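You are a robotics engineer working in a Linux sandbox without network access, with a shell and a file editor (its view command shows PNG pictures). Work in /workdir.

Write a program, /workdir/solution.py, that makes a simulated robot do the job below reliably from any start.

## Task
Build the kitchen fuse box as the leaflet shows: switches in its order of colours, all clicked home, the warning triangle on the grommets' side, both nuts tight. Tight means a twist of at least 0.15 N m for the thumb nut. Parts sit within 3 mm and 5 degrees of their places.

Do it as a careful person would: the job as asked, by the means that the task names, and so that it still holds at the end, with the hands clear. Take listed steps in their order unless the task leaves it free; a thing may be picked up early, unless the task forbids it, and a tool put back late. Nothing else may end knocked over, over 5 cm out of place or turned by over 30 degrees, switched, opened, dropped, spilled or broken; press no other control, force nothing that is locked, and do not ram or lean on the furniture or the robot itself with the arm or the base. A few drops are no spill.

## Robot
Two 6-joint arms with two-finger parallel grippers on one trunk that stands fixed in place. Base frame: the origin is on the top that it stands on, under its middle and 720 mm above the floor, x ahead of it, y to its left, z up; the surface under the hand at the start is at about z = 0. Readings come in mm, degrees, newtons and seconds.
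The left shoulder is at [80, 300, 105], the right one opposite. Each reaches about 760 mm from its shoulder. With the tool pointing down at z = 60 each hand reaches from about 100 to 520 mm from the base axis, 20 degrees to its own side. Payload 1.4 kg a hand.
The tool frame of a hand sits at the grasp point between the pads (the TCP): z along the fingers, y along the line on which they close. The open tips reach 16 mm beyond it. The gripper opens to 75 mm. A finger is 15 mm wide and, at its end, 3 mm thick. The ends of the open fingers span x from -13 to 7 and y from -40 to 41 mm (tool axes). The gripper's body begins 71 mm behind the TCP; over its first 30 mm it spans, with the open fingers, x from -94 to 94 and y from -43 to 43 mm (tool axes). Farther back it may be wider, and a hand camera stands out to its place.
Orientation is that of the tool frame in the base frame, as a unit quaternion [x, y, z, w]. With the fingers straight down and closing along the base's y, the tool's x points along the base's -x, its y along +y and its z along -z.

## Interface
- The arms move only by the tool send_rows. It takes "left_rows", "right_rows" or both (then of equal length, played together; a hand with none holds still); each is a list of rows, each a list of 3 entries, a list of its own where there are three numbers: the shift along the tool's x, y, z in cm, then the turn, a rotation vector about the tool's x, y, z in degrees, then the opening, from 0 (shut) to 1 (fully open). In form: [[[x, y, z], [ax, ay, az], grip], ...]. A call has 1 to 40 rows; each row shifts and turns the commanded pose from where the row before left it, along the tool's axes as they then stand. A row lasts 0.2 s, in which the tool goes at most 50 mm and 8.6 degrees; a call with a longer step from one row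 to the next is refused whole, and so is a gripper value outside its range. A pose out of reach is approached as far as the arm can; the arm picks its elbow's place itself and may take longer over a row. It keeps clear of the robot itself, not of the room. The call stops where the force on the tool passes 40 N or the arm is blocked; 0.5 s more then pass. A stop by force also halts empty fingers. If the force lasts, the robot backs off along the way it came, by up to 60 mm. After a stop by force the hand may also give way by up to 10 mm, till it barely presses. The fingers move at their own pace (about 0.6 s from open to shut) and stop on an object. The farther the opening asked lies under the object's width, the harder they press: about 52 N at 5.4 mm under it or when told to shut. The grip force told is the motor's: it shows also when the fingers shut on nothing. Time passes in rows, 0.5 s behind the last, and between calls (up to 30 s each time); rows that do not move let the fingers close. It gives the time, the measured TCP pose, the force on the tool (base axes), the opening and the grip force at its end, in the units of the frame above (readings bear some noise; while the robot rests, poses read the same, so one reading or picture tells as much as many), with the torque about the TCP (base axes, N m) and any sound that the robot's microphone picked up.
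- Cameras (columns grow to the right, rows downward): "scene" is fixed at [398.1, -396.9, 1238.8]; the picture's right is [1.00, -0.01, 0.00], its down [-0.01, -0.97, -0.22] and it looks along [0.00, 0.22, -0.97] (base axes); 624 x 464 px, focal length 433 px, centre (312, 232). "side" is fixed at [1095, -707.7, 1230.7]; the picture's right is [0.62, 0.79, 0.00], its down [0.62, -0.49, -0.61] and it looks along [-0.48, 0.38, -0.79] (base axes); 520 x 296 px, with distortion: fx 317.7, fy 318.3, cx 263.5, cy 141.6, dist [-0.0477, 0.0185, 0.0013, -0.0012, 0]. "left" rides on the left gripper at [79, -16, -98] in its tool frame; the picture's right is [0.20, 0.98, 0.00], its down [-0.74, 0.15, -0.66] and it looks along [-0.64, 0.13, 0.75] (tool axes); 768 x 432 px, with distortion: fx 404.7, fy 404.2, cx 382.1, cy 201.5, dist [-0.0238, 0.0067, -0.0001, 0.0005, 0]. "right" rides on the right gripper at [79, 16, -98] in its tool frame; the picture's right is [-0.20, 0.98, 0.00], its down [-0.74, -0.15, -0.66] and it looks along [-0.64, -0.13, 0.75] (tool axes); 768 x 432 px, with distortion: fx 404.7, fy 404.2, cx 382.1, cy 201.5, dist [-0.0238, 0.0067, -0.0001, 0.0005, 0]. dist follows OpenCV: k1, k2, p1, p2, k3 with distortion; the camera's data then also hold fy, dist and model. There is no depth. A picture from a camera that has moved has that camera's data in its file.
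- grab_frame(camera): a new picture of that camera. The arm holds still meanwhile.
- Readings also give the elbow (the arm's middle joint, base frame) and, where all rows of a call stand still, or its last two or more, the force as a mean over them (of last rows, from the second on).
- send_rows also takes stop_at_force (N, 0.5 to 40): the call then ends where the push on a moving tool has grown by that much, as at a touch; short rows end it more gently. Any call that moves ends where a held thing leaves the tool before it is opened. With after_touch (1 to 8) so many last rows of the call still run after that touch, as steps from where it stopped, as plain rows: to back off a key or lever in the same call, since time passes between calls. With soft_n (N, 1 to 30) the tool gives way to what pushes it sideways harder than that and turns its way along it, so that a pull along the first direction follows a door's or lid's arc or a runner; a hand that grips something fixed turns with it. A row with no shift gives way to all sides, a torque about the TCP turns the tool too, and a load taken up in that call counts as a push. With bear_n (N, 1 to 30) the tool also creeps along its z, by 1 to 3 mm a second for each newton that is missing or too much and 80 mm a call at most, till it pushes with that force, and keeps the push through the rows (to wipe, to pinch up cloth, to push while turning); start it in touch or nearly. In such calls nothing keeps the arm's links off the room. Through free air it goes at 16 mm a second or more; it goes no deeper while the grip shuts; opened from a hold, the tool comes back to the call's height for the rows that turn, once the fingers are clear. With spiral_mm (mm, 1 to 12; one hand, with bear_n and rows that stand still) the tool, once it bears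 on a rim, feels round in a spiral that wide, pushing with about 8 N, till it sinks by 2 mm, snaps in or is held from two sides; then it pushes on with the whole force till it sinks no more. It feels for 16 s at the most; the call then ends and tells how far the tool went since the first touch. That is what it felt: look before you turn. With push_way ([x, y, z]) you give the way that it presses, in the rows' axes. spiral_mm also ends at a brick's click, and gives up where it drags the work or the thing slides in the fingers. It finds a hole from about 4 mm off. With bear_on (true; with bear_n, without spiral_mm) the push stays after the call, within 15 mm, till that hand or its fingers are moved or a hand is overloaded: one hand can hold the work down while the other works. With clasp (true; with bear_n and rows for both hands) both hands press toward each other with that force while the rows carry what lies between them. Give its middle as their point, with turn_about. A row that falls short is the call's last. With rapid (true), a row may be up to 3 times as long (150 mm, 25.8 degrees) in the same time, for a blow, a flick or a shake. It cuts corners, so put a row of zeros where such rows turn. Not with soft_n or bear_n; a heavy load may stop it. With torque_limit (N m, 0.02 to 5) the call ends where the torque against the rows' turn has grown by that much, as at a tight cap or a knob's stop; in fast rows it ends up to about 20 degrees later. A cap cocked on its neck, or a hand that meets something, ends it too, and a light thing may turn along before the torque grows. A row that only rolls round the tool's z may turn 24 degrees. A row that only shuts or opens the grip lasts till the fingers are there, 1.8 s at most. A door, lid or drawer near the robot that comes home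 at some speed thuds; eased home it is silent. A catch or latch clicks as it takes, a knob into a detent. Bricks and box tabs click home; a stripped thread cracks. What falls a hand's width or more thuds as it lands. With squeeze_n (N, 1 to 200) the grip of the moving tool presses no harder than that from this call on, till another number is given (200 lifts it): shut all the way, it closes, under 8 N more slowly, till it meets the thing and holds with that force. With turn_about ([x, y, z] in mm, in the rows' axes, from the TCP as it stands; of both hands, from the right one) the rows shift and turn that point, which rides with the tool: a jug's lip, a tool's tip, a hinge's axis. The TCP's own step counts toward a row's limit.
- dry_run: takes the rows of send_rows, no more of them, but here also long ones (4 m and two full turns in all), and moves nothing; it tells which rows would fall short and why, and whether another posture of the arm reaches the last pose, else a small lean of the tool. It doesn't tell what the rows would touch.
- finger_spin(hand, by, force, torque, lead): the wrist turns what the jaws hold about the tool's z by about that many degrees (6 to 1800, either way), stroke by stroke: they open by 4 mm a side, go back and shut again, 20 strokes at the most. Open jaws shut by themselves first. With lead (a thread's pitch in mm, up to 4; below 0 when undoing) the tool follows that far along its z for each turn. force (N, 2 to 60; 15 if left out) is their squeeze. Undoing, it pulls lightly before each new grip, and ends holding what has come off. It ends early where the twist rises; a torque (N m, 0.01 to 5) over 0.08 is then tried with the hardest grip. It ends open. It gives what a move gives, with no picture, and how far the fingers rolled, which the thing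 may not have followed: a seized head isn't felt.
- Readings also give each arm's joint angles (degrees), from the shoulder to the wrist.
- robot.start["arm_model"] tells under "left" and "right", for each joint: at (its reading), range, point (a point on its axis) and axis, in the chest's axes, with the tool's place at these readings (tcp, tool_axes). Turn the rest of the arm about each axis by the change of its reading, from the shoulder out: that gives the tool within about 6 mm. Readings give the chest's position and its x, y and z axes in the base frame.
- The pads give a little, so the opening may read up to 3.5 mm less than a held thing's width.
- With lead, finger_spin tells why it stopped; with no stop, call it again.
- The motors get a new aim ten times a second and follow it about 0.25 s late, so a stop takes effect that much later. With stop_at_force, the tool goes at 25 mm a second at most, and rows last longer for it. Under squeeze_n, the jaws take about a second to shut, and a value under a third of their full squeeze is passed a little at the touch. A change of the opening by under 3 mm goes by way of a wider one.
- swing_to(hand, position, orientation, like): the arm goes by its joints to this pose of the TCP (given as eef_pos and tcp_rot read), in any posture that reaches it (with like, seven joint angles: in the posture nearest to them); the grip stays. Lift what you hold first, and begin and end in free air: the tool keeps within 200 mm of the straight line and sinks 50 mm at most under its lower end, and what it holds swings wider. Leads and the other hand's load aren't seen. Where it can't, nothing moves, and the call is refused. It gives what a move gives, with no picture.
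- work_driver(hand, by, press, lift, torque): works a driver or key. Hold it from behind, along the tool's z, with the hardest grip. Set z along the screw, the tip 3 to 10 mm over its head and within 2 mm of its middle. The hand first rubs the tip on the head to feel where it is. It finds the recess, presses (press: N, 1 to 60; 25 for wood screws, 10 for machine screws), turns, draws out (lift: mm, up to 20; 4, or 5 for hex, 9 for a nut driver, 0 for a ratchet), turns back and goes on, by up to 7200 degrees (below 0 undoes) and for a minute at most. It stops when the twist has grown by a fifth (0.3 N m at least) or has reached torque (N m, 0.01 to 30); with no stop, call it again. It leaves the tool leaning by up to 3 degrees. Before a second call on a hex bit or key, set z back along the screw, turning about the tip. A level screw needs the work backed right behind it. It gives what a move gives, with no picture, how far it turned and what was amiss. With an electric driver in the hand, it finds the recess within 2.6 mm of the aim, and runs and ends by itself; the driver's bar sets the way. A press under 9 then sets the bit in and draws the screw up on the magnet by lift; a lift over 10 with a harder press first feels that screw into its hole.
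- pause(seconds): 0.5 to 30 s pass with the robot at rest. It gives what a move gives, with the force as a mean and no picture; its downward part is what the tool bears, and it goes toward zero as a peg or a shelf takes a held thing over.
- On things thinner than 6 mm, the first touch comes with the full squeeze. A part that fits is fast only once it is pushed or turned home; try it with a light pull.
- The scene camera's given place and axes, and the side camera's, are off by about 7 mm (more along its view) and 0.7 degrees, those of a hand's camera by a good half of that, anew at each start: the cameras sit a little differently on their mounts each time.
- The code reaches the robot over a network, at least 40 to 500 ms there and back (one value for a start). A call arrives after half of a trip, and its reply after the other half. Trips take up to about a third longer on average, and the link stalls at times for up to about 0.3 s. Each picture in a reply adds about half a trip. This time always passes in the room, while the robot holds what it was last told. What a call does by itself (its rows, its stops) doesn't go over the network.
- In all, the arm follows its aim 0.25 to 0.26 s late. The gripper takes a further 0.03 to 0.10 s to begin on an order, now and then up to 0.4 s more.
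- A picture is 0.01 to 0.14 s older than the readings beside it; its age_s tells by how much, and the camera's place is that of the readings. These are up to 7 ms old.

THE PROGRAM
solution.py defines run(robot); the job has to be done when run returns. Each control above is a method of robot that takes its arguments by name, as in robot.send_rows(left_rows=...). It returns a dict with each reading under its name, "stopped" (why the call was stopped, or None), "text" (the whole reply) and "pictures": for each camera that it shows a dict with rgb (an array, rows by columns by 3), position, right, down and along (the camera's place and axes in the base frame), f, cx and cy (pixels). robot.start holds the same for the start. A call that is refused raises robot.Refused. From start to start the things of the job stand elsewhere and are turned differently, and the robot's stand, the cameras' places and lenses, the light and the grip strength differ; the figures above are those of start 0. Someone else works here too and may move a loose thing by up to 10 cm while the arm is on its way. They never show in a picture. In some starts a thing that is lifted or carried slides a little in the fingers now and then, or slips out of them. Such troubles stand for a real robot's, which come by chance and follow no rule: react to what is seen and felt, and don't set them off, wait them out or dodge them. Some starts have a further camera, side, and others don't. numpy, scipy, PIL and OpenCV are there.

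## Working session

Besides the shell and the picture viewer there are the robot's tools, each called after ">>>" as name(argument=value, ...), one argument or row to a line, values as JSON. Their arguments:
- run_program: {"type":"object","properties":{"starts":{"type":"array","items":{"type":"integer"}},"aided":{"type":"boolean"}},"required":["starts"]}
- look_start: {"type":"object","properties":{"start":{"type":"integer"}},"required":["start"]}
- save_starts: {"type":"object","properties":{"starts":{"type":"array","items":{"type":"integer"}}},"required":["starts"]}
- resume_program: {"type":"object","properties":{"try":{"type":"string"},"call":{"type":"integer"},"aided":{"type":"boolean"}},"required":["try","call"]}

Start 0 reads:
t: 0.0
left_eef_pos: [398.2, 291.6, 117.2]
left_tcp_rot: [-0.004, 1.0, -0.01, -0.001]
left_contact_force: [0.8, 0.4, -0.3]
left_moment: [0.0, -0.03, 0.01]
left_grip_width: 75.1
left_grasp_force: 0.1
left_joint angles: [0.7, 24.8, 0.0, 76.1, 79.1, 88.9, 1.2]
left_elbow: [189.4, 298.5, 343.0]
right_eef_pos: [399.6, -292.3, 122.9]
right_tcp_rot: [0.003, 1.0, 0.01, -0.002]
right_contact_force: [0.4, 0.4, -0.8]
right_moment: [0.01, -0.02, 0.0]
right_grip_width: 74.8
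right_grasp_force: 0.1
right_joint angles: [0.6, 25.4, 0.0, 74.0, 80.9, 88.9, 0.9]
right_elbow: [194.3, -297.0, 344.6]
chest position: [0.1, -0.1, 105.0]
chest axes: [[1.0, 0.0, 0.0], [0.0, 1.0, 0.0], [0.0, 0.0, 1.0]]
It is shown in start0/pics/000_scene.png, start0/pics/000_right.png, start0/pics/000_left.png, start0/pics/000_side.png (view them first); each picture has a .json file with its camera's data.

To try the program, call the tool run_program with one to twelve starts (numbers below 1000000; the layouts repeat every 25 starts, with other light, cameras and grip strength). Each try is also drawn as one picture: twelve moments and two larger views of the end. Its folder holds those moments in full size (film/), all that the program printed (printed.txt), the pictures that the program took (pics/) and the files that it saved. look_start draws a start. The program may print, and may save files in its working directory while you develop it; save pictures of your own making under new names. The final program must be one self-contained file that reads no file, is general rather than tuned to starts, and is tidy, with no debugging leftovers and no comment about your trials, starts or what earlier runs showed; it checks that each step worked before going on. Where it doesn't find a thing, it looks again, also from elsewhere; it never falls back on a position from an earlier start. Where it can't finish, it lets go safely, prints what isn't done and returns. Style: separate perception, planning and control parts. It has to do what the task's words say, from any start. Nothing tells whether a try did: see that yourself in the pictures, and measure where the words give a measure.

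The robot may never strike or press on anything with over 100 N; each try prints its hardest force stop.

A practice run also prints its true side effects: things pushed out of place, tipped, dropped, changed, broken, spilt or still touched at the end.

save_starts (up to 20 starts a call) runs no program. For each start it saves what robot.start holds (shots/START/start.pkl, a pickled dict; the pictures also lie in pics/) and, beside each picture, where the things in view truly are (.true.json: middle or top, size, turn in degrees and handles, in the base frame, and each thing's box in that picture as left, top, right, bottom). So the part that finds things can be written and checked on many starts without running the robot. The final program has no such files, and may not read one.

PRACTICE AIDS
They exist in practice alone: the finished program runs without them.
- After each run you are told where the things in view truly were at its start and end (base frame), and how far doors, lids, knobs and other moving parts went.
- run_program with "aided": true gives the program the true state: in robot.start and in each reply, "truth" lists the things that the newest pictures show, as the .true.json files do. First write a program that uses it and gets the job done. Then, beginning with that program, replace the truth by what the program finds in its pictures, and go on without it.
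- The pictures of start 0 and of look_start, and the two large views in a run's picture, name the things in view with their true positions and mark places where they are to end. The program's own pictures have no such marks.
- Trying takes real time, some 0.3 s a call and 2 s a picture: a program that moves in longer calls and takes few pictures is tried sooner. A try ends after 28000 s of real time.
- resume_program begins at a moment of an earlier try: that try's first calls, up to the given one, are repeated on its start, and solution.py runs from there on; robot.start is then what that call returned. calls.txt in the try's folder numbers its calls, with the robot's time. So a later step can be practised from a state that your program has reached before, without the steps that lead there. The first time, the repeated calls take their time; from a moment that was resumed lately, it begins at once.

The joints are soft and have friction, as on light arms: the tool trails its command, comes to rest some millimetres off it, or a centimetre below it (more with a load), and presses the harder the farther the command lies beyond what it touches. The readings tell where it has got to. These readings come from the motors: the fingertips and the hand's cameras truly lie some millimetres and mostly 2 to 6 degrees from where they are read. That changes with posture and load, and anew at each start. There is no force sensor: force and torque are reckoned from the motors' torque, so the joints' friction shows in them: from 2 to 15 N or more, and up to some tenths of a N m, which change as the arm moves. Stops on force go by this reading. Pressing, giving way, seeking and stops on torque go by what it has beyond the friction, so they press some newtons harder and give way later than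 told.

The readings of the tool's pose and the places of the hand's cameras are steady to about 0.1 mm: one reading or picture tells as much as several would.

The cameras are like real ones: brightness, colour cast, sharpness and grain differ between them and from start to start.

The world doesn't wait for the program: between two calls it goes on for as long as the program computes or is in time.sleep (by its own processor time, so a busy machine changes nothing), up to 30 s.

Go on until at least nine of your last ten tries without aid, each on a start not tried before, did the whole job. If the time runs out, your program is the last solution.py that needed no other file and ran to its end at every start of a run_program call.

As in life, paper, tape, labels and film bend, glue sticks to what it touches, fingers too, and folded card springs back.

```bash
cd /workdir; ls -laR . | head -60; cat start0/pics/*.json; nproc; python3 -V; pip list 2>/dev/null
```

```text
.:
total 16
drwxr-xr-x  4 agent agent 4096 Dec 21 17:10 .
drwxr-xr-x 22 root  root  4096 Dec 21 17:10 ..
drwxr-xr-x  2 agent agent 4096 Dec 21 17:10 pics
drwxr-xr-x  3 agent agent 4096 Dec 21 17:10 start0

./pics:
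total 8
drwxr-xr-x 2 agent agent 4096 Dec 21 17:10 .
drwxr-xr-x 4 agent agent 4096 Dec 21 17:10 ..

./start0:
total 12
drwxr-xr-x 3 agent agent 4096 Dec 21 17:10 .
drwxr-xr-x 4 agent agent 4096 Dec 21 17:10 ..
drwxr-xr-x 2 agent agent 4096 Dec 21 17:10 pics

./start0/pics:
total 1496
drwxr-xr-x 2 agent agent   4096 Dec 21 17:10 .
drwxr-xr-x 3 agent agent   4096 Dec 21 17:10 ..
-rw-r--r-- 1 agent agent    275 Jan  1  1970 000_left.json
-rw-r--r-- 1 agent agent 426043 Jan  1  1970 000_left.png
-rw-r--r-- 1 agent agent    275 Jan  1  1970 000_right.json
-rw-r--r-- 1 agent agent 378246 Jan  1  1970 000_right.png
-rw-r--r-- 1 agent agent    195 Jan  1  1970 000_scene.json
-rw-r--r-- 1 agent agent 438347 Jan  1  1970 000_scene.png
-rw-r--r-- 1 agent agent    276 Jan  1  1970 000_side.json
-rw-r--r-- 1 agent agent 253059 Jan  1  1970 000_side.png
{"position": [320.1, 275.3, 215.5], "right": [-0.2101, 0.9775, -0.0188], "down": [0.7384, 0.1713, 0.6522], "along": [0.6407, 0.1232, -0.7577], "f": 404.7, "cx": 382.1, "cy": 201.5, "fy": 404.2, "dist": [-0.0238, 0.0067, -0.0001, 0.0005, 0], "model": "radial", "age_s": 0.108}{"position": [322.8, -276.6, 221.6], "right": [0.2087, 0.9778, 0.0188], "down": [0.7403, -0.1705, 0.6503], "along": [0.6391, -0.1218, -0.7594], "f": 404.7, "cx": 382.1, "cy": 201.5, "fy": 404.2, "dist": [-0.0238, 0.0067, -0.0001, 0.0005, 0], "model": "radial", "age_s": 0.13}{"position": [398.1, -396.9, 1238.8], "right": [0.9999, -0.0109, 0.0], "down": [-0.0106, -0.9749, -0.2223], "along": [0.0024, 0.2223, -0.975], "f": 433.2, "cx": 312.0, "cy": 232.0, "age_s": 0.11}{"position": [1095.0, -707.7, 1230.7], "right": [0.6154, 0.7882, 0.0], "down": [0.6245, -0.4876, -0.6101], "along": [-0.4809, 0.3754, -0.7923], "f": 317.7, "cx": 263.5, "cy": 141.6, "fy": 318.3, "dist": [-0.0477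, 0.0185, 0.0013, -0.0012, 0], "model": "radial", "age_s": 0.125}2
Python 3.13.15
```

View /workdir/start0/pics/000_scene.png

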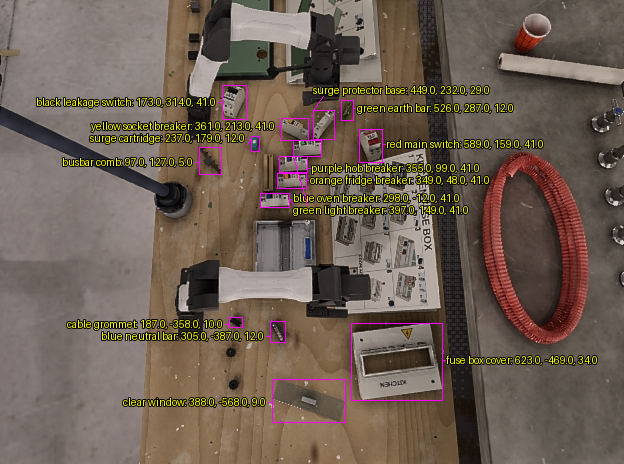

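View /workdir/start0/pics/000_right.png

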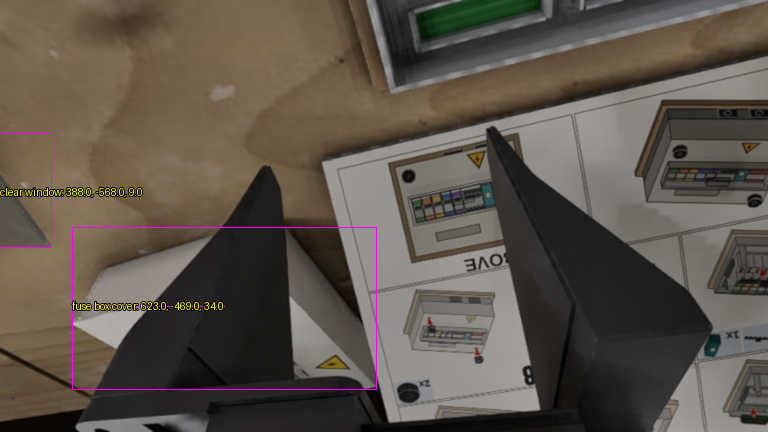

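View /workdir/start0/pics/000_left.png

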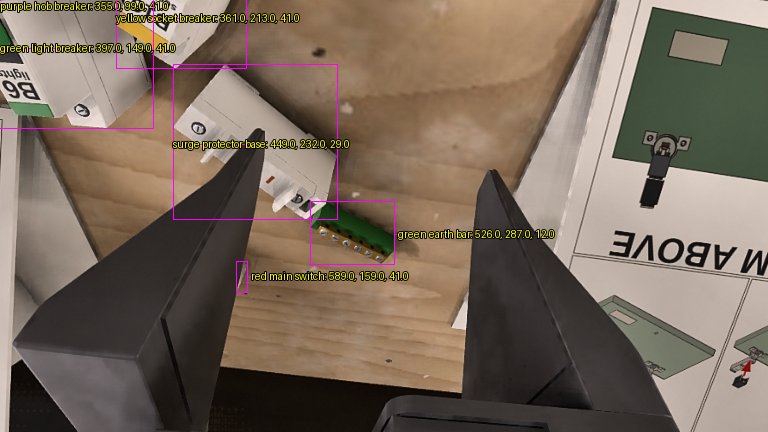

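View /workdir/start0/pics/000_side.png

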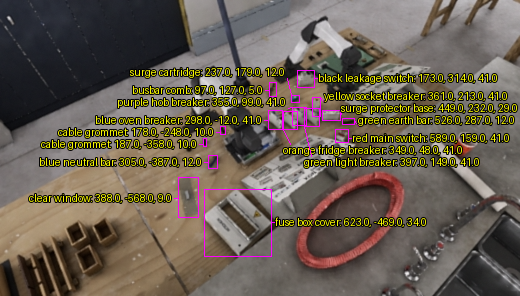

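>>> save_starts(
  starts=[0,1,2,3,4,5,6,7,8,9,10,11,12,13,14,15,16,17,18,19],
)

```text
shots/0: start.pkl, pics/000_scene.true.json, pics/000_right.true.json, pics/000_left.true.json, pics/000_side.true.json
shots/1: start.pkl, pics/000_scene.true.json, pics/000_right.true.json, pics/000_left.true.json, pics/000_side.true.json
shots/2: start.pkl, pics/000_scene.true.json, pics/000_right.true.json, pics/000_left.true.json, pics/000_side.true.json
shots/3: start.pkl, pics/000_scene.true.json, pics/000_right.true.json, pics/000_left.true.json, pics/000_side.true.json
shots/4: start.pkl, pics/000_scene.true.json, pics/000_right.true.json, pics/000_left.true.json, pics/000_side.true.json
shots/5: start.pkl, pics/000_scene.true.json, pics/000_right.true.json, pics/000_left.true.json, pics/000_side.true.json
shots/6: start.pkl, pics/000_scene.true.json, pics/000_right.true.json, pics/000_left.true.json, pics/000_side.true.json
shots/7: start.pkl, pics/000_scene.true.json, pics/000_right.true.json, pics/000_left.true.json, pics/000_side.true.json
shots/8: start.pkl, pics/000_scene.true.json, pics/000_right.true.json, pics/000_left.true.json, pics/000_side.true.json
shots/9: start.pkl, pics/000_scene.true.json, pics/000_right.true.json, pics/000_left.true.json, pics/000_side.true.json
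shots/10: start.pkl, pics/000_scene.true.json, pics/000_right.true.json, pics/000_left.true.json, pics/000_side.true.json
shots/11: start.pkl, pics/000_scene.true.json, pics/000_right.true.json, pics/000_left.true.json, pics/000_side.true.json
shots/12: start.pkl, pics/000_scene.true.json, pics/000_right.true.json, pics/000_left.true.json, pics/000_side.true.json
shots/13: start.pkl, pics/000_scene.true.json, pics/000_right.true.json, pics/000_left.true.json, pics/000_side.true.json
shots/14: start.pkl, pics/000_scene.true.json, pics/000_right.true.json, pics/000_left.true.json, pics/000_side.true.json
shots/15: start.pkl, pics/000_scene.true.json, pics/000_right.true.json, pics/000_left.true.json, pics/000_side.true.json
shots/16: start.pkl, pics/000_scene.true.json, pics/000_right.true.json, pics/000_left.true.json, pics/000_side.true.json
shots/17: start.pkl, pics/000_scene.true.json, pics/000_right.true.json, pics/000_left.true.json, pics/000_side.true.json
shots/18: start.pkl, pics/000_scene.true.json, pics/000_right.true.json, pics/000_left.true.json, pics/000_side.true.json
shots/19: start.pkl, pics/000_scene.true.json, pics/000_right.true.json, pics/000_left.true.json, pics/000_side.true.json
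```

```bash
cd /workdir; ls shots/0 shots/0/pics; cat shots/0/pics/000_scene.true.json; echo; cat shots/0/pics/000_right.true.json; python3 -c "
import pickle
s=pickle.load(open('shots/0/start.pkl','rb'))
for k,v in s.items():
    if k!='pictures': print(k,':',v)
for k,v in s['pictures'].items():
    print(k,{a:(b if a!='rgb' else b.shape) for a,b in v.items()})
"
```

```text
shots/0:
pics
start.pkl

shots/0/pics:
000_left.json
000_left.png
000_left.true.json
000_right.json
000_right.png
000_right.true.json
000_scene.json
000_scene.png
000_scene.true.json
000_side.json
000_side.png
000_side.true.json
{"time_s": 0.0, "things": [{"name": "busbar comb", "centre": [97.0, 127.0, 5.0], "size": [106.0, 10.0, 26.0], "yaw": -54.0, "tilt": 90, "foot_top_z": [0.0, 10.0], "box": [199, 147, 221, 174]}, {"name": "cable grommet", "centre": [178.0, -248.0, 10.0], "size": [32.0, 13.0, 20.0], "yaw": 167.0, "tilt": 0, "foot_top_z": [0.0, 21.0]}, {"name": "cable grommet", "centre": [187.0, -358.0, 10.0], "size": [32.0, 13.0, 20.0], "yaw": -32.0, "tilt": 0, "foot_top_z": [0.0, 21.0], "box": [229, 317, 242, 327]}, {"name": "fuse box cover", "centre": [623.0, -469.0, 34.0], "size": [210.0, 170.0, 68.0], "yaw": -174.0, "tilt": 0, "foot_top_z": [0.0, 69.0], "box": [351, 323, 442, 400]}, {"name": "red main switch", "centre": [589.0, 159.0, 41.0], "size": [36.0, 82.0, 81.0], "yaw": 19.0, "tilt": 0, "foot_top_z": [0.0, 81.0], "box": [359, 129, 382, 162]}, {"name": "surge protector base", "centre": [449.0, 232.0, 29.0], "size": [18.0, 82.0, 58.0], "yaw": 143.0, "tilt": 0, "foot_top_z": [0.0, 58.0], "box": [313, 110, 334, 139]}, {"name": "black leakage switch", "centre": [173.0, 314.0, 41.0], "size": [36.0, 82.0, 81.0], "yaw": 157.0, "tilt": 0, "foot_top_z": [0.0, 81.0], "box": [222, 85, 246, 119]},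 {"name": "purple hob breaker", "centre": [355.0, 99.0, 41.0], "size": [18.0, 82.0, 81.0], "yaw": -87.0, "tilt": 0, "foot_top_z": [0.0, 81.0], "box": [279, 156, 307, 172]}, {"name": "blue oven breaker", "centre": [298.0, -12.0, 41.0], "size": [18.0, 82.0, 81.0], "yaw": -87.0, "tilt": 0, "foot_top_z": [0.0, 81.0], "box": [260, 193, 289, 207]}, {"name": "yellow socket breaker", "centre": [361.0, 213.0, 41.0], "size": [18.0, 82.0, 81.0], "yaw": -119.0, "tilt": 0, "foot_top_z": [0.0, 81.0], "box": [281, 118, 308, 140]}, {"name": "orange fridge breaker", "centre": [349.0, 48.0, 41.0], "size": [18.0, 82.0, 81.0], "yaw": -86.0, "tilt": 0, "foot_top_z": [0.0, 81.0], "box": [277, 173, 306, 188]}, {"name": "green light breaker", "centre": [397.0, 149.0, 41.0], "size": [18.0, 82.0, 81.0], "yaw": -86.0, "tilt": 0, "foot_top_z": [0.0, 81.0], "box": [293, 140, 321, 156]}, {"name": "surge cartridge", "centre": [237.0, 179.0, 12.0], "size": [17.0, 38.0, 24.0], "yaw": 174.0, "tilt": 0, "foot_top_z": [0.0, 25.0], "box": [251, 136, 259, 151]}, {"name": "blue neutral bar", "centre": [305.0, -387.0, 12.0], "size": [60.0, 14.0, 23.0], "yaw": -61.0, "tilt": 0, "foot_top_z": [0.0, 23.0], "box": [270, 321, 285, 342]}, {"name": "green earth bar", "centre": [526.0, 287.0, 12.0], "size": [60.0, 14.0, 23.0], "yaw": -115.0, "tilt": 0, "foot_top_z": [0.0, 23.0], "box": [341, 100, 353, 120]}, {"name": "clear window", "centre": [388.0, -568.0, 9.0], "size": [189.0, 54.0, 18.0], "yaw": -18.0, "tilt": 0, "foot_top_z": [0.0, 18.0], "box": [272, 379, 345, 422]}]}
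{"time_s": 0.0, "things": [{"name": "busbar comb", "centre": [97.0, 127.0, 5.0], "size": [106.0, 10.0, 26.0], "yaw": -54.0, "tilt": 90, "foot_top_z": [0.0, 10.0]}, {"name": "cable grommet", "centre": [178.0, -248.0, 10.0], "size": [32.0, 13.0, 20.0], "yaw": 167.0, "tilt": 0, "foot_top_z": [0.0, 21.0]}, {"name": "cable grommet", "centre": [187.0, -358.0, 10.0], "size": [32.0, 13.0, 20.0], "yaw": -32.0, "tilt": 0, "foot_top_z": [0.0, 21.0]}, {"name": "fuse box cover", "centre": [623.0, -469.0, 34.0], "size": [210.0, 170.0, 68.0], "yaw": -174.0, "tilt": 0, "foot_top_z": [0.0, 69.0], "box": [72, 227, 376, 389]}, {"name": "red main switch", "centre": [589.0, 159.0, 41.0], "size": [36.0, 82.0, 81.0], "yaw": 19.0, "tilt": 0, "foot_top_z": [0.0, 81.0]}, {"name": "surge protector base", "centre": [449.0, 232.0, 29.0], "size": [18.0, 82.0, 58.0], "yaw": 143.0, "tilt": 0, "foot_top_z": [0.0, 58.0]}, {"name": "black leakage switch", "centre": [173.0, 314.0, 41.0], "size": [36.0, 82.0, 81.0], "yaw": 157.0, "tilt": 0, "foot_top_z": [0.0, 81.0]}, {"name": "purple hob breaker", "centre": [355.0, 99.0, 41.0], "size": [18.0, 82.0, 81.0], "yaw": -87.0, "tilt": 0, "foot_top_z": [0.0, 81.0]}, {"name": "blue oven breaker", "centre": [298.0, -12.0, 41.0], "size": [18.0, 82.0, 81.0], "yaw": -87.0, "tilt": 0, "foot_top_z": [0.0, 81.0]}, {"name": "yellow socket breaker", "centre": [361.0, 213.0, 41.0], "size": [18.0, 82.0, 81.0], "yaw": -119.0, "tilt": 0, "foot_top_z": [0.0, 81.0]}, {"name": "orange fridge breaker", "centre": [349.0, 48.0, 41.0], "size": [18.0, 82.0, 81.0], "yaw": -86.0, "tilt": 0, "foot_top_z": [0.0, 81.0]}, {"name": "green light breaker", "centre": [397.0, 149.0, 41.0], "size": [18.0, 82.0, 81.0], "yaw": -86.0, "tilt": 0, "foot_top_z": [0.0, 81.0]}, {"name": "surge cartridge",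 "centre": [237.0, 179.0, 12.0], "size": [17.0, 38.0, 24.0], "yaw": 174.0, "tilt": 0, "foot_top_z": [0.0, 25.0]}, {"name": "blue neutral bar", "centre": [305.0, -387.0, 12.0], "size": [60.0, 14.0, 23.0], "yaw": -61.0, "tilt": 0, "foot_top_z": [0.0, 23.0]}, {"name": "green earth bar", "centre": [526.0, 287.0, 12.0], "size": [60.0, 14.0, 23.0], "yaw": -115.0, "tilt": 0, "foot_top_z": [0.0, 23.0]}, {"name": "clear window", "centre": [388.0, -568.0, 9.0], "size": [189.0, 54.0, 18.0], "yaw": -18.0, "tilt": 0, "foot_top_z": [0.0, 18.0], "box": [-30, 132, 51, 247]}]}stopped : None
text : t: 0.0
left_eef_pos: [398.2, 291.6, 117.2]
left_tcp_rot: [-0.004, 1.0, -0.01, -0.001]
left_contact_force: [0.8, 0.4, -0.3]
left_moment: [0.0, -0.03, 0.01]
left_grip_width: 75.1
left_grasp_force: 0.1
left_joint angles: [0.7, 24.8, 0.0, 76.1, 79.1, 88.9, 1.2]
left_elbow: [189.4, 298.5, 343.0]
right_eef_pos: [399.6, -292.3, 122.9]
right_tcp_rot: [0.003, 1.0, 0.01, -0.002]
right_contact_force: [0.4, 0.4, -0.8]
right_moment: [0.01, -0.02, 0.0]
right_grip_width: 74.8
right_grasp_force: 0.1
right_joint angles: [0.6, 25.4, 0.0, 74.0, 80.9, 88.9, 0.9]
right_elbow: [194.3, -297.0, 344.6]
chest position: [0.1, -0.1, 105.0]
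chest axes: [[1.0, 0.0, 0.0], [0.0, 1.0, 0.0], [0.0, 0.0, 1.0]]
t : 0.0
left_eef_pos : [398.2, 291.6, 117.2]
left_tcp_rot : [-0.004, 1.0, -0.01, -0.001]
left_contact_force : [0.8, 0.4, -0.3]
left_moment : [0.0, -0.03, 0.01]
left_grip_width : 75.1
left_grasp_force : 0.1
left_joint angles : [0.7, 24.8, 0.0, 76.1, 79.1, 88.9, 1.2]
left_elbow : [189.4, 298.5, 343.0]
right_eef_pos : [399.6, -292.3, 122.9]
right_tcp_rot : [0.003, 1.0, 0.01, -0.002]
right_contact_force : [0.4, 0.4, -0.8]
right_moment : [0.01, -0.02, 0.0]
right_grip_width : 74.8
right_grasp_force : 0.1
right_joint angles : [0.6, 25.4, 0.0, 74.0, 80.9, 88.9, 0.9]
right_elbow : [194.3, -297.0, 344.6]
chest position : [0.1, -0.1, 105.0]
chest axes : [[1.0, 0.0, 0.0], [0.0, 1.0, 0.0], [0.0, 0.0, 1.0]]
arm_model : {'left': {'at': [0.69, 24.78, 0.0, 76.12, 79.14, 88.87, 1.19], 'range': [[-148.0, 173.0], [-88.0, 118.0], [0.0, 0.0], [2.0, 175.0], [-88.0, 88.0], [2.0, 178.0], [-118.0, 118.0]], 'point': [[60.0, 300.0, -40.9], [80.0, 299.7, 0.0], [80.0, 299.7, 0.0], [190.7, 298.4, 239.7], [442.6, 295.3, 252.3], [482.0, 294.9, 178.2], [442.5, 294.7, 143.0]], 'axis': [[0.0, 0.0, -1.0], [0.0121, 0.9999, 0.0], [0.0, 0.0, 0.0], [0.0121, 0.9999, 0.0], [0.0121, 0.9999, 0.0], [0.9999, -0.0121, -0.0009], [0.0011, 0.0198, 0.9998]], 'slides': [False, False, False, False, False, False, False], 'tcp': [398.3, 291.7, 12.1], 'tool_axes': [[-1.0, -0.0087, 0.0013], [-0.0087, 0.9998, -0.0198], [-0.0011, -0.0198, -0.9998]]}, 'right': {'at': [0.64, 25.35, 0.0, 73.99, 80.86, 88.86, 0.9], 'range': [[-148.0, 173.0], [-88.0, 118.0], [0.0, 0.0], [2.0, 175.0], [-88.0, 88.0], [2.0, 178.0], [-118.0, 118.0]], 'point': [[60.0, -300.0, -40.9], [80.0, -299.8, 0.0], [80.0, -299.8, 0.0], [193.0, -298.5, 238.6], [444.5, -295.7, 258.0], [483.7, -295.3, 183.9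], [444.1, -295.0, 148.7]], 'axis': [[0.0, 0.0, 1.0], [-0.0111, 0.9999, 0.0], [0.0, 0.0, 0.0], [-0.0111, 0.9999, 0.0], [-0.0111, 0.9999, 0.0], [-0.9999, -0.0111, 0.0037], [-0.0039, 0.0198, -0.9998]], 'slides': [False, False, False, False, False, False, False], 'tcp': [399.6, -292.2, 17.9], 'tool_axes': [[-1.0, 0.0046, 0.004], [0.0047, 0.9998, 0.0198], [-0.0039, 0.0198, -0.9998]]}}
scene {'position': array([ 398.1, -396.9, 1238.8]), 'right': array([ 0.9999, -0.0109,  0.    ]), 'down': array([-0.0106, -0.9749, -0.2223]), 'along': array([ 0.0024,  0.2223, -0.975 ]), 'f': 433.2, 'cx': 312.0, 'cy': 232.0, 'age_s': 0.11, 'rgb': (464, 624, 3)}
right {'position': array([ 322.8, -276.6,  221.6]), 'right': array([0.2087, 0.9778, 0.0188]), 'down': array([ 0.7403, -0.1705,  0.6503]), 'along': array([ 0.6391, -0.1218, -0.7594]), 'f': 404.7, 'cx': 382.1, 'cy': 201.5, 'fy': 404.2, 'dist': array([-0.0238,  0.0067, -0.0001,  0.0005,  0.    ]), 'model': 'radial', 'age_s': 0.13, 'rgb': (432, 768, 3)}
left {'position': array([320.1, 275.3, 215.5]), 'right': array([-0.2101,  0.9775, -0.0188]), 'down': array([0.7384, 0.1713, 0.6522]), 'along': array([ 0.6407,  0.1232, -0.7577]), 'f': 404.7, 'cx': 382.1, 'cy': 201.5, 'fy': 404.2, 'dist': array([-0.0238,  0.0067, -0.0001,  0.0005,  0.    ]), 'model': 'radial', 'age_s': 0.108, 'rgb': (432, 768, 3)}
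side {'position': array([1095. , -707.7, 1230.7]), 'right': array([0.6154, 0.7882, 0.    ]), 'down': array([ 0.6245, -0.4876, -0.6101]), 'along': array([-0.4809,  0.3754, -0.7923]), 'f': 317.7, 'cx': 263.5, 'cy': 141.6, 'fy': 318.3, 'dist': array([-0.0477,  0.0185,  0.0013, -0.0012,  0.    ]), 'model': 'radial', 'age_s': 0.125, 'rgb': (296, 520, 3)}
```

>>> save_starts(
  starts=[20,21,22,23,24],
)

```text
shots/20: start.pkl, pics/000_scene.true.json, pics/000_right.true.json, pics/000_left.true.json, pics/000_side.true.json
shots/21: start.pkl, pics/000_scene.true.json, pics/000_right.true.json, pics/000_left.true.json, pics/000_side.true.json
shots/22: start.pkl, pics/000_scene.true.json, pics/000_right.true.json, pics/000_left.true.json, pics/000_side.true.json
shots/23: start.pkl, pics/000_scene.true.json, pics/000_right.true.json, pics/000_left.true.json, pics/000_side.true.json
shots/24: start.pkl, pics/000_scene.true.json, pics/000_right.true.json, pics/000_left.true.json, pics/000_side.true.json
```

```bash
cd /workdir; mkdir -p dev view; cat > dev/mont.py <<'E'
import sys,pickle,numpy as np,cv2
def mont(ims,cols):
    h=max(i.shape[0] for i in ims); w=max(i.shape[1] for i in ims)
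    rows=(len(ims)+cols-1)//cols
    out=np.zeros((rows*h,cols*w,3),np.uint8)
    for k,i in enumerate(ims):
        r,c=divmod(k,cols); out[r*h:r*h+i.shape[0],c*w:c*w+i.shape[1]]=i
    return out
E
python3 - <<'E'
import sys; sys.path.insert(0,'dev')
from mont import *
for g in range(4):
    ims=[]
    for s in range(g*6,min(25,g*6+6)):
        st=pickle.load(open(f'shots/{s}/start.pkl','rb'))
        im=st['pictures']['scene']['rgb'][:,:,::-1].copy()
        cv2.putText(im,str(s),(5,25),0,1,(0,255,255),2)
        ims.append(im)
    cv2.imwrite(f'view/sc{g}.png',mont(ims,3))
st=pickle.load(open(f'shots/0/start.pkl','rb'))
im=st['pictures']['scene']['rgb'][:,:,::-1]
cv2.imwrite('view/s0.png',cv2.resize(im[60:440,150:470],None,fx=4,fy=4,interpolation=cv2.INTER_CUBIC))
for s in range(25):
    st=pickle.load(open(f'shots/{s}/start.pkl','rb'))
    print(s,list(st['pictures']),st['pictures']['scene']['position'],st['pictures']['scene']['f'],st['pictures']['scene']['rgb'].shape,st['left_eef_pos'],st['right_eef_pos'],st['pictures']['left']['f'],st['pictures']['left']['rgb'].shape)
E
```

```text
0 ['scene', 'right', 'left', 'side'] [ 398.1 -396.9 1238.8] 433.2 (464, 624, 3) [398.2, 291.6, 117.2] [399.6, -292.3, 122.9] 404.7 (432, 768, 3)
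1 ['scene', 'right', 'left', 'side'] [-238.1 -323.5 1466.9] 637.4 (464, 624, 3) [398.5, 292.2, 115.5] [400.1, -292.5, 122.3] 404.7 (432, 768, 3)
2 ['scene', 'right', 'left', 'side'] [  -6.7  -90.4 1240. ] 495.4 (464, 624, 3) [398.6, 292.8, 119.1] [399.3, -292.3, 124.4] 404.7 (432, 768, 3)
3 ['scene', 'right', 'left', 'side'] [ 620.1  275.7 1223.3] 483.9 (464, 624, 3) [190.7, 631.7, 108.4] [399.8, -293.3, 123.1] 404.7 (432, 768, 3)
4 ['scene', 'right', 'left', 'side'] [ 632.3 -226.7 1139.4] 398.7 (464, 624, 3) [397.2, 292.4, 115.9] [399.4, -291.7, 122.0] 404.7 (432, 768, 3)
5 ['scene', 'right', 'left', 'side'] [ 154.5 -417.7 1572.9] 578.6 (464, 624, 3) [398.9, 292.7, 116.6] [398.7, -293.2, 123.7] 404.7 (432, 768, 3)
6 ['scene', 'right', 'left', 'side'] [ 459.2 -412.3 1156.4] 383.4 (464, 624, 3) [400.6, 292.1, 114.9] [400.6, -292.3, 121.9] 404.7 (432, 768, 3)
7 ['scene', 'right', 'left', 'side'] [ 720.  -108.7 1218.6] 530.1 (464, 624, 3) [400.7, 292.3, 114.6] [400.3, -293.0, 122.3] 404.7 (432, 768, 3)
8 ['scene', 'right', 'left', 'side'] [ 756.7  353.2 1173.5] 568.4 (464, 624, 3) [187.5, 627.5, 109.3] [399.6, -293.7, 123.3] 404.7 (432, 768, 3)
9 ['scene', 'right', 'left', 'side'] [ -76.5 -214.4 1112.7] 557.0 (464, 624, 3) [398.5, 291.4, 114.8] [398.4, -293.0, 121.9] 404.7 (432, 768, 3)
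10 ['scene', 'right', 'left', 'side'] [  61.1 -208.4 1604.8] 637.4 (464, 624, 3) [399.0, 292.6, 114.5] [400.1, -291.9, 121.8] 404.7 (432, 768, 3)
11 ['scene', 'right', 'left', 'side'] [ 755.1  127.6 1171.5] 490.2 (464, 624, 3) [187.1, 627.7, 108.4] [398.5, -293.3, 122.8] 404.7 (432, 768, 3)
12 ['scene', 'right', 'left', 'side'] [ 466.9  235.6 1249.3] 434.1 (464, 624, 3) [399.4, 292.7, 116.3] [400.1, -293.3, 122.8] 404.7 (432, 768, 3)
13 ['scene', 'right', 'left', 'side'] [ 376.4 -296.7 1265.3] 429.9 (464, 624, 3) [398.2, 291.6, 106.2] [400.0, -293.1, 126.3] 404.7 (432, 768, 3)
14 ['scene', 'right', 'left', 'side'] [ 608.5  212.7 1159.8] 444.9 (464, 624, 3) [186.1, 628.1, 109.3] [399.3, -292.9, 123.4] 404.7 (432, 768, 3)
15 ['scene', 'right', 'left', 'side'] [ 297.  -359.8 1582.5] 552.9 (464, 624, 3) [400.5, 292.4, 114.9] [399.4, -291.9, 122.3] 404.7 (432, 768, 3)
16 ['scene', 'right', 'left', 'side'] [ 719.9  308.4 1108.7] 489.2 (464, 624, 3) [188.7, 630.4, 108.3] [399.8, -293.1, 122.8] 404.7 (432, 768, 3)
17 ['scene', 'right', 'left', 'side'] [ 429.2 -375.6 1552.9] 527.6 (464, 624, 3) [398.9, 291.6, 116.0] [400.3, -292.8, 122.3] 404.7 (432, 768, 3)
18 ['scene', 'right', 'left', 'side'] [ 712.3  167.  1186.1] 494.4 (464, 624, 3) [187.5, 627.9, 109.3] [399.9, -293.1, 123.0] 404.7 (432, 768, 3)
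19 ['scene', 'right', 'left', 'side'] [ 683.4   -4.1 1202. ] 497.9 (464, 624, 3) [186.9, 629.9, 108.9] [399.6, -292.3, 122.9] 404.7 (432, 768, 3)
20 ['scene', 'right', 'left', 'side'] [  85.1  382.7 1521.8] 592.8 (464, 624, 3) [189.7, 631.5, 111.3] [400.0, -292.1, 122.2] 404.7 (432, 768, 3)
21 ['scene', 'right', 'left', 'side'] [ 288.7  480.8 1233.4] 473.0 (464, 624, 3) [188.3, 630.8, 109.3] [399.2, -293.4, 122.4] 404.7 (432, 768, 3)
22 ['scene', 'right', 'left', 'side'] [ 230.   -96.3 1277.2] 469.2 (464, 624, 3) [399.9, 292.2, 115.3] [399.1, -292.6, 122.1] 404.7 (432, 768, 3)
23 ['scene', 'right', 'left', 'side'] [ 829.1 -154.5 1500.4] 637.4 (464, 624, 3) [400.0, 291.7, 115.4] [399.0, -292.7, 122.5] 404.7 (432, 768, 3)
24 ['scene', 'right', 'left', 'side'] [ 380.6 -327.5 1621.3] 525.3 (464, 624, 3) [398.8, 292.6, 115.6] [400.3, -292.5, 122.5] 404.7 (432, 768, 3)
```

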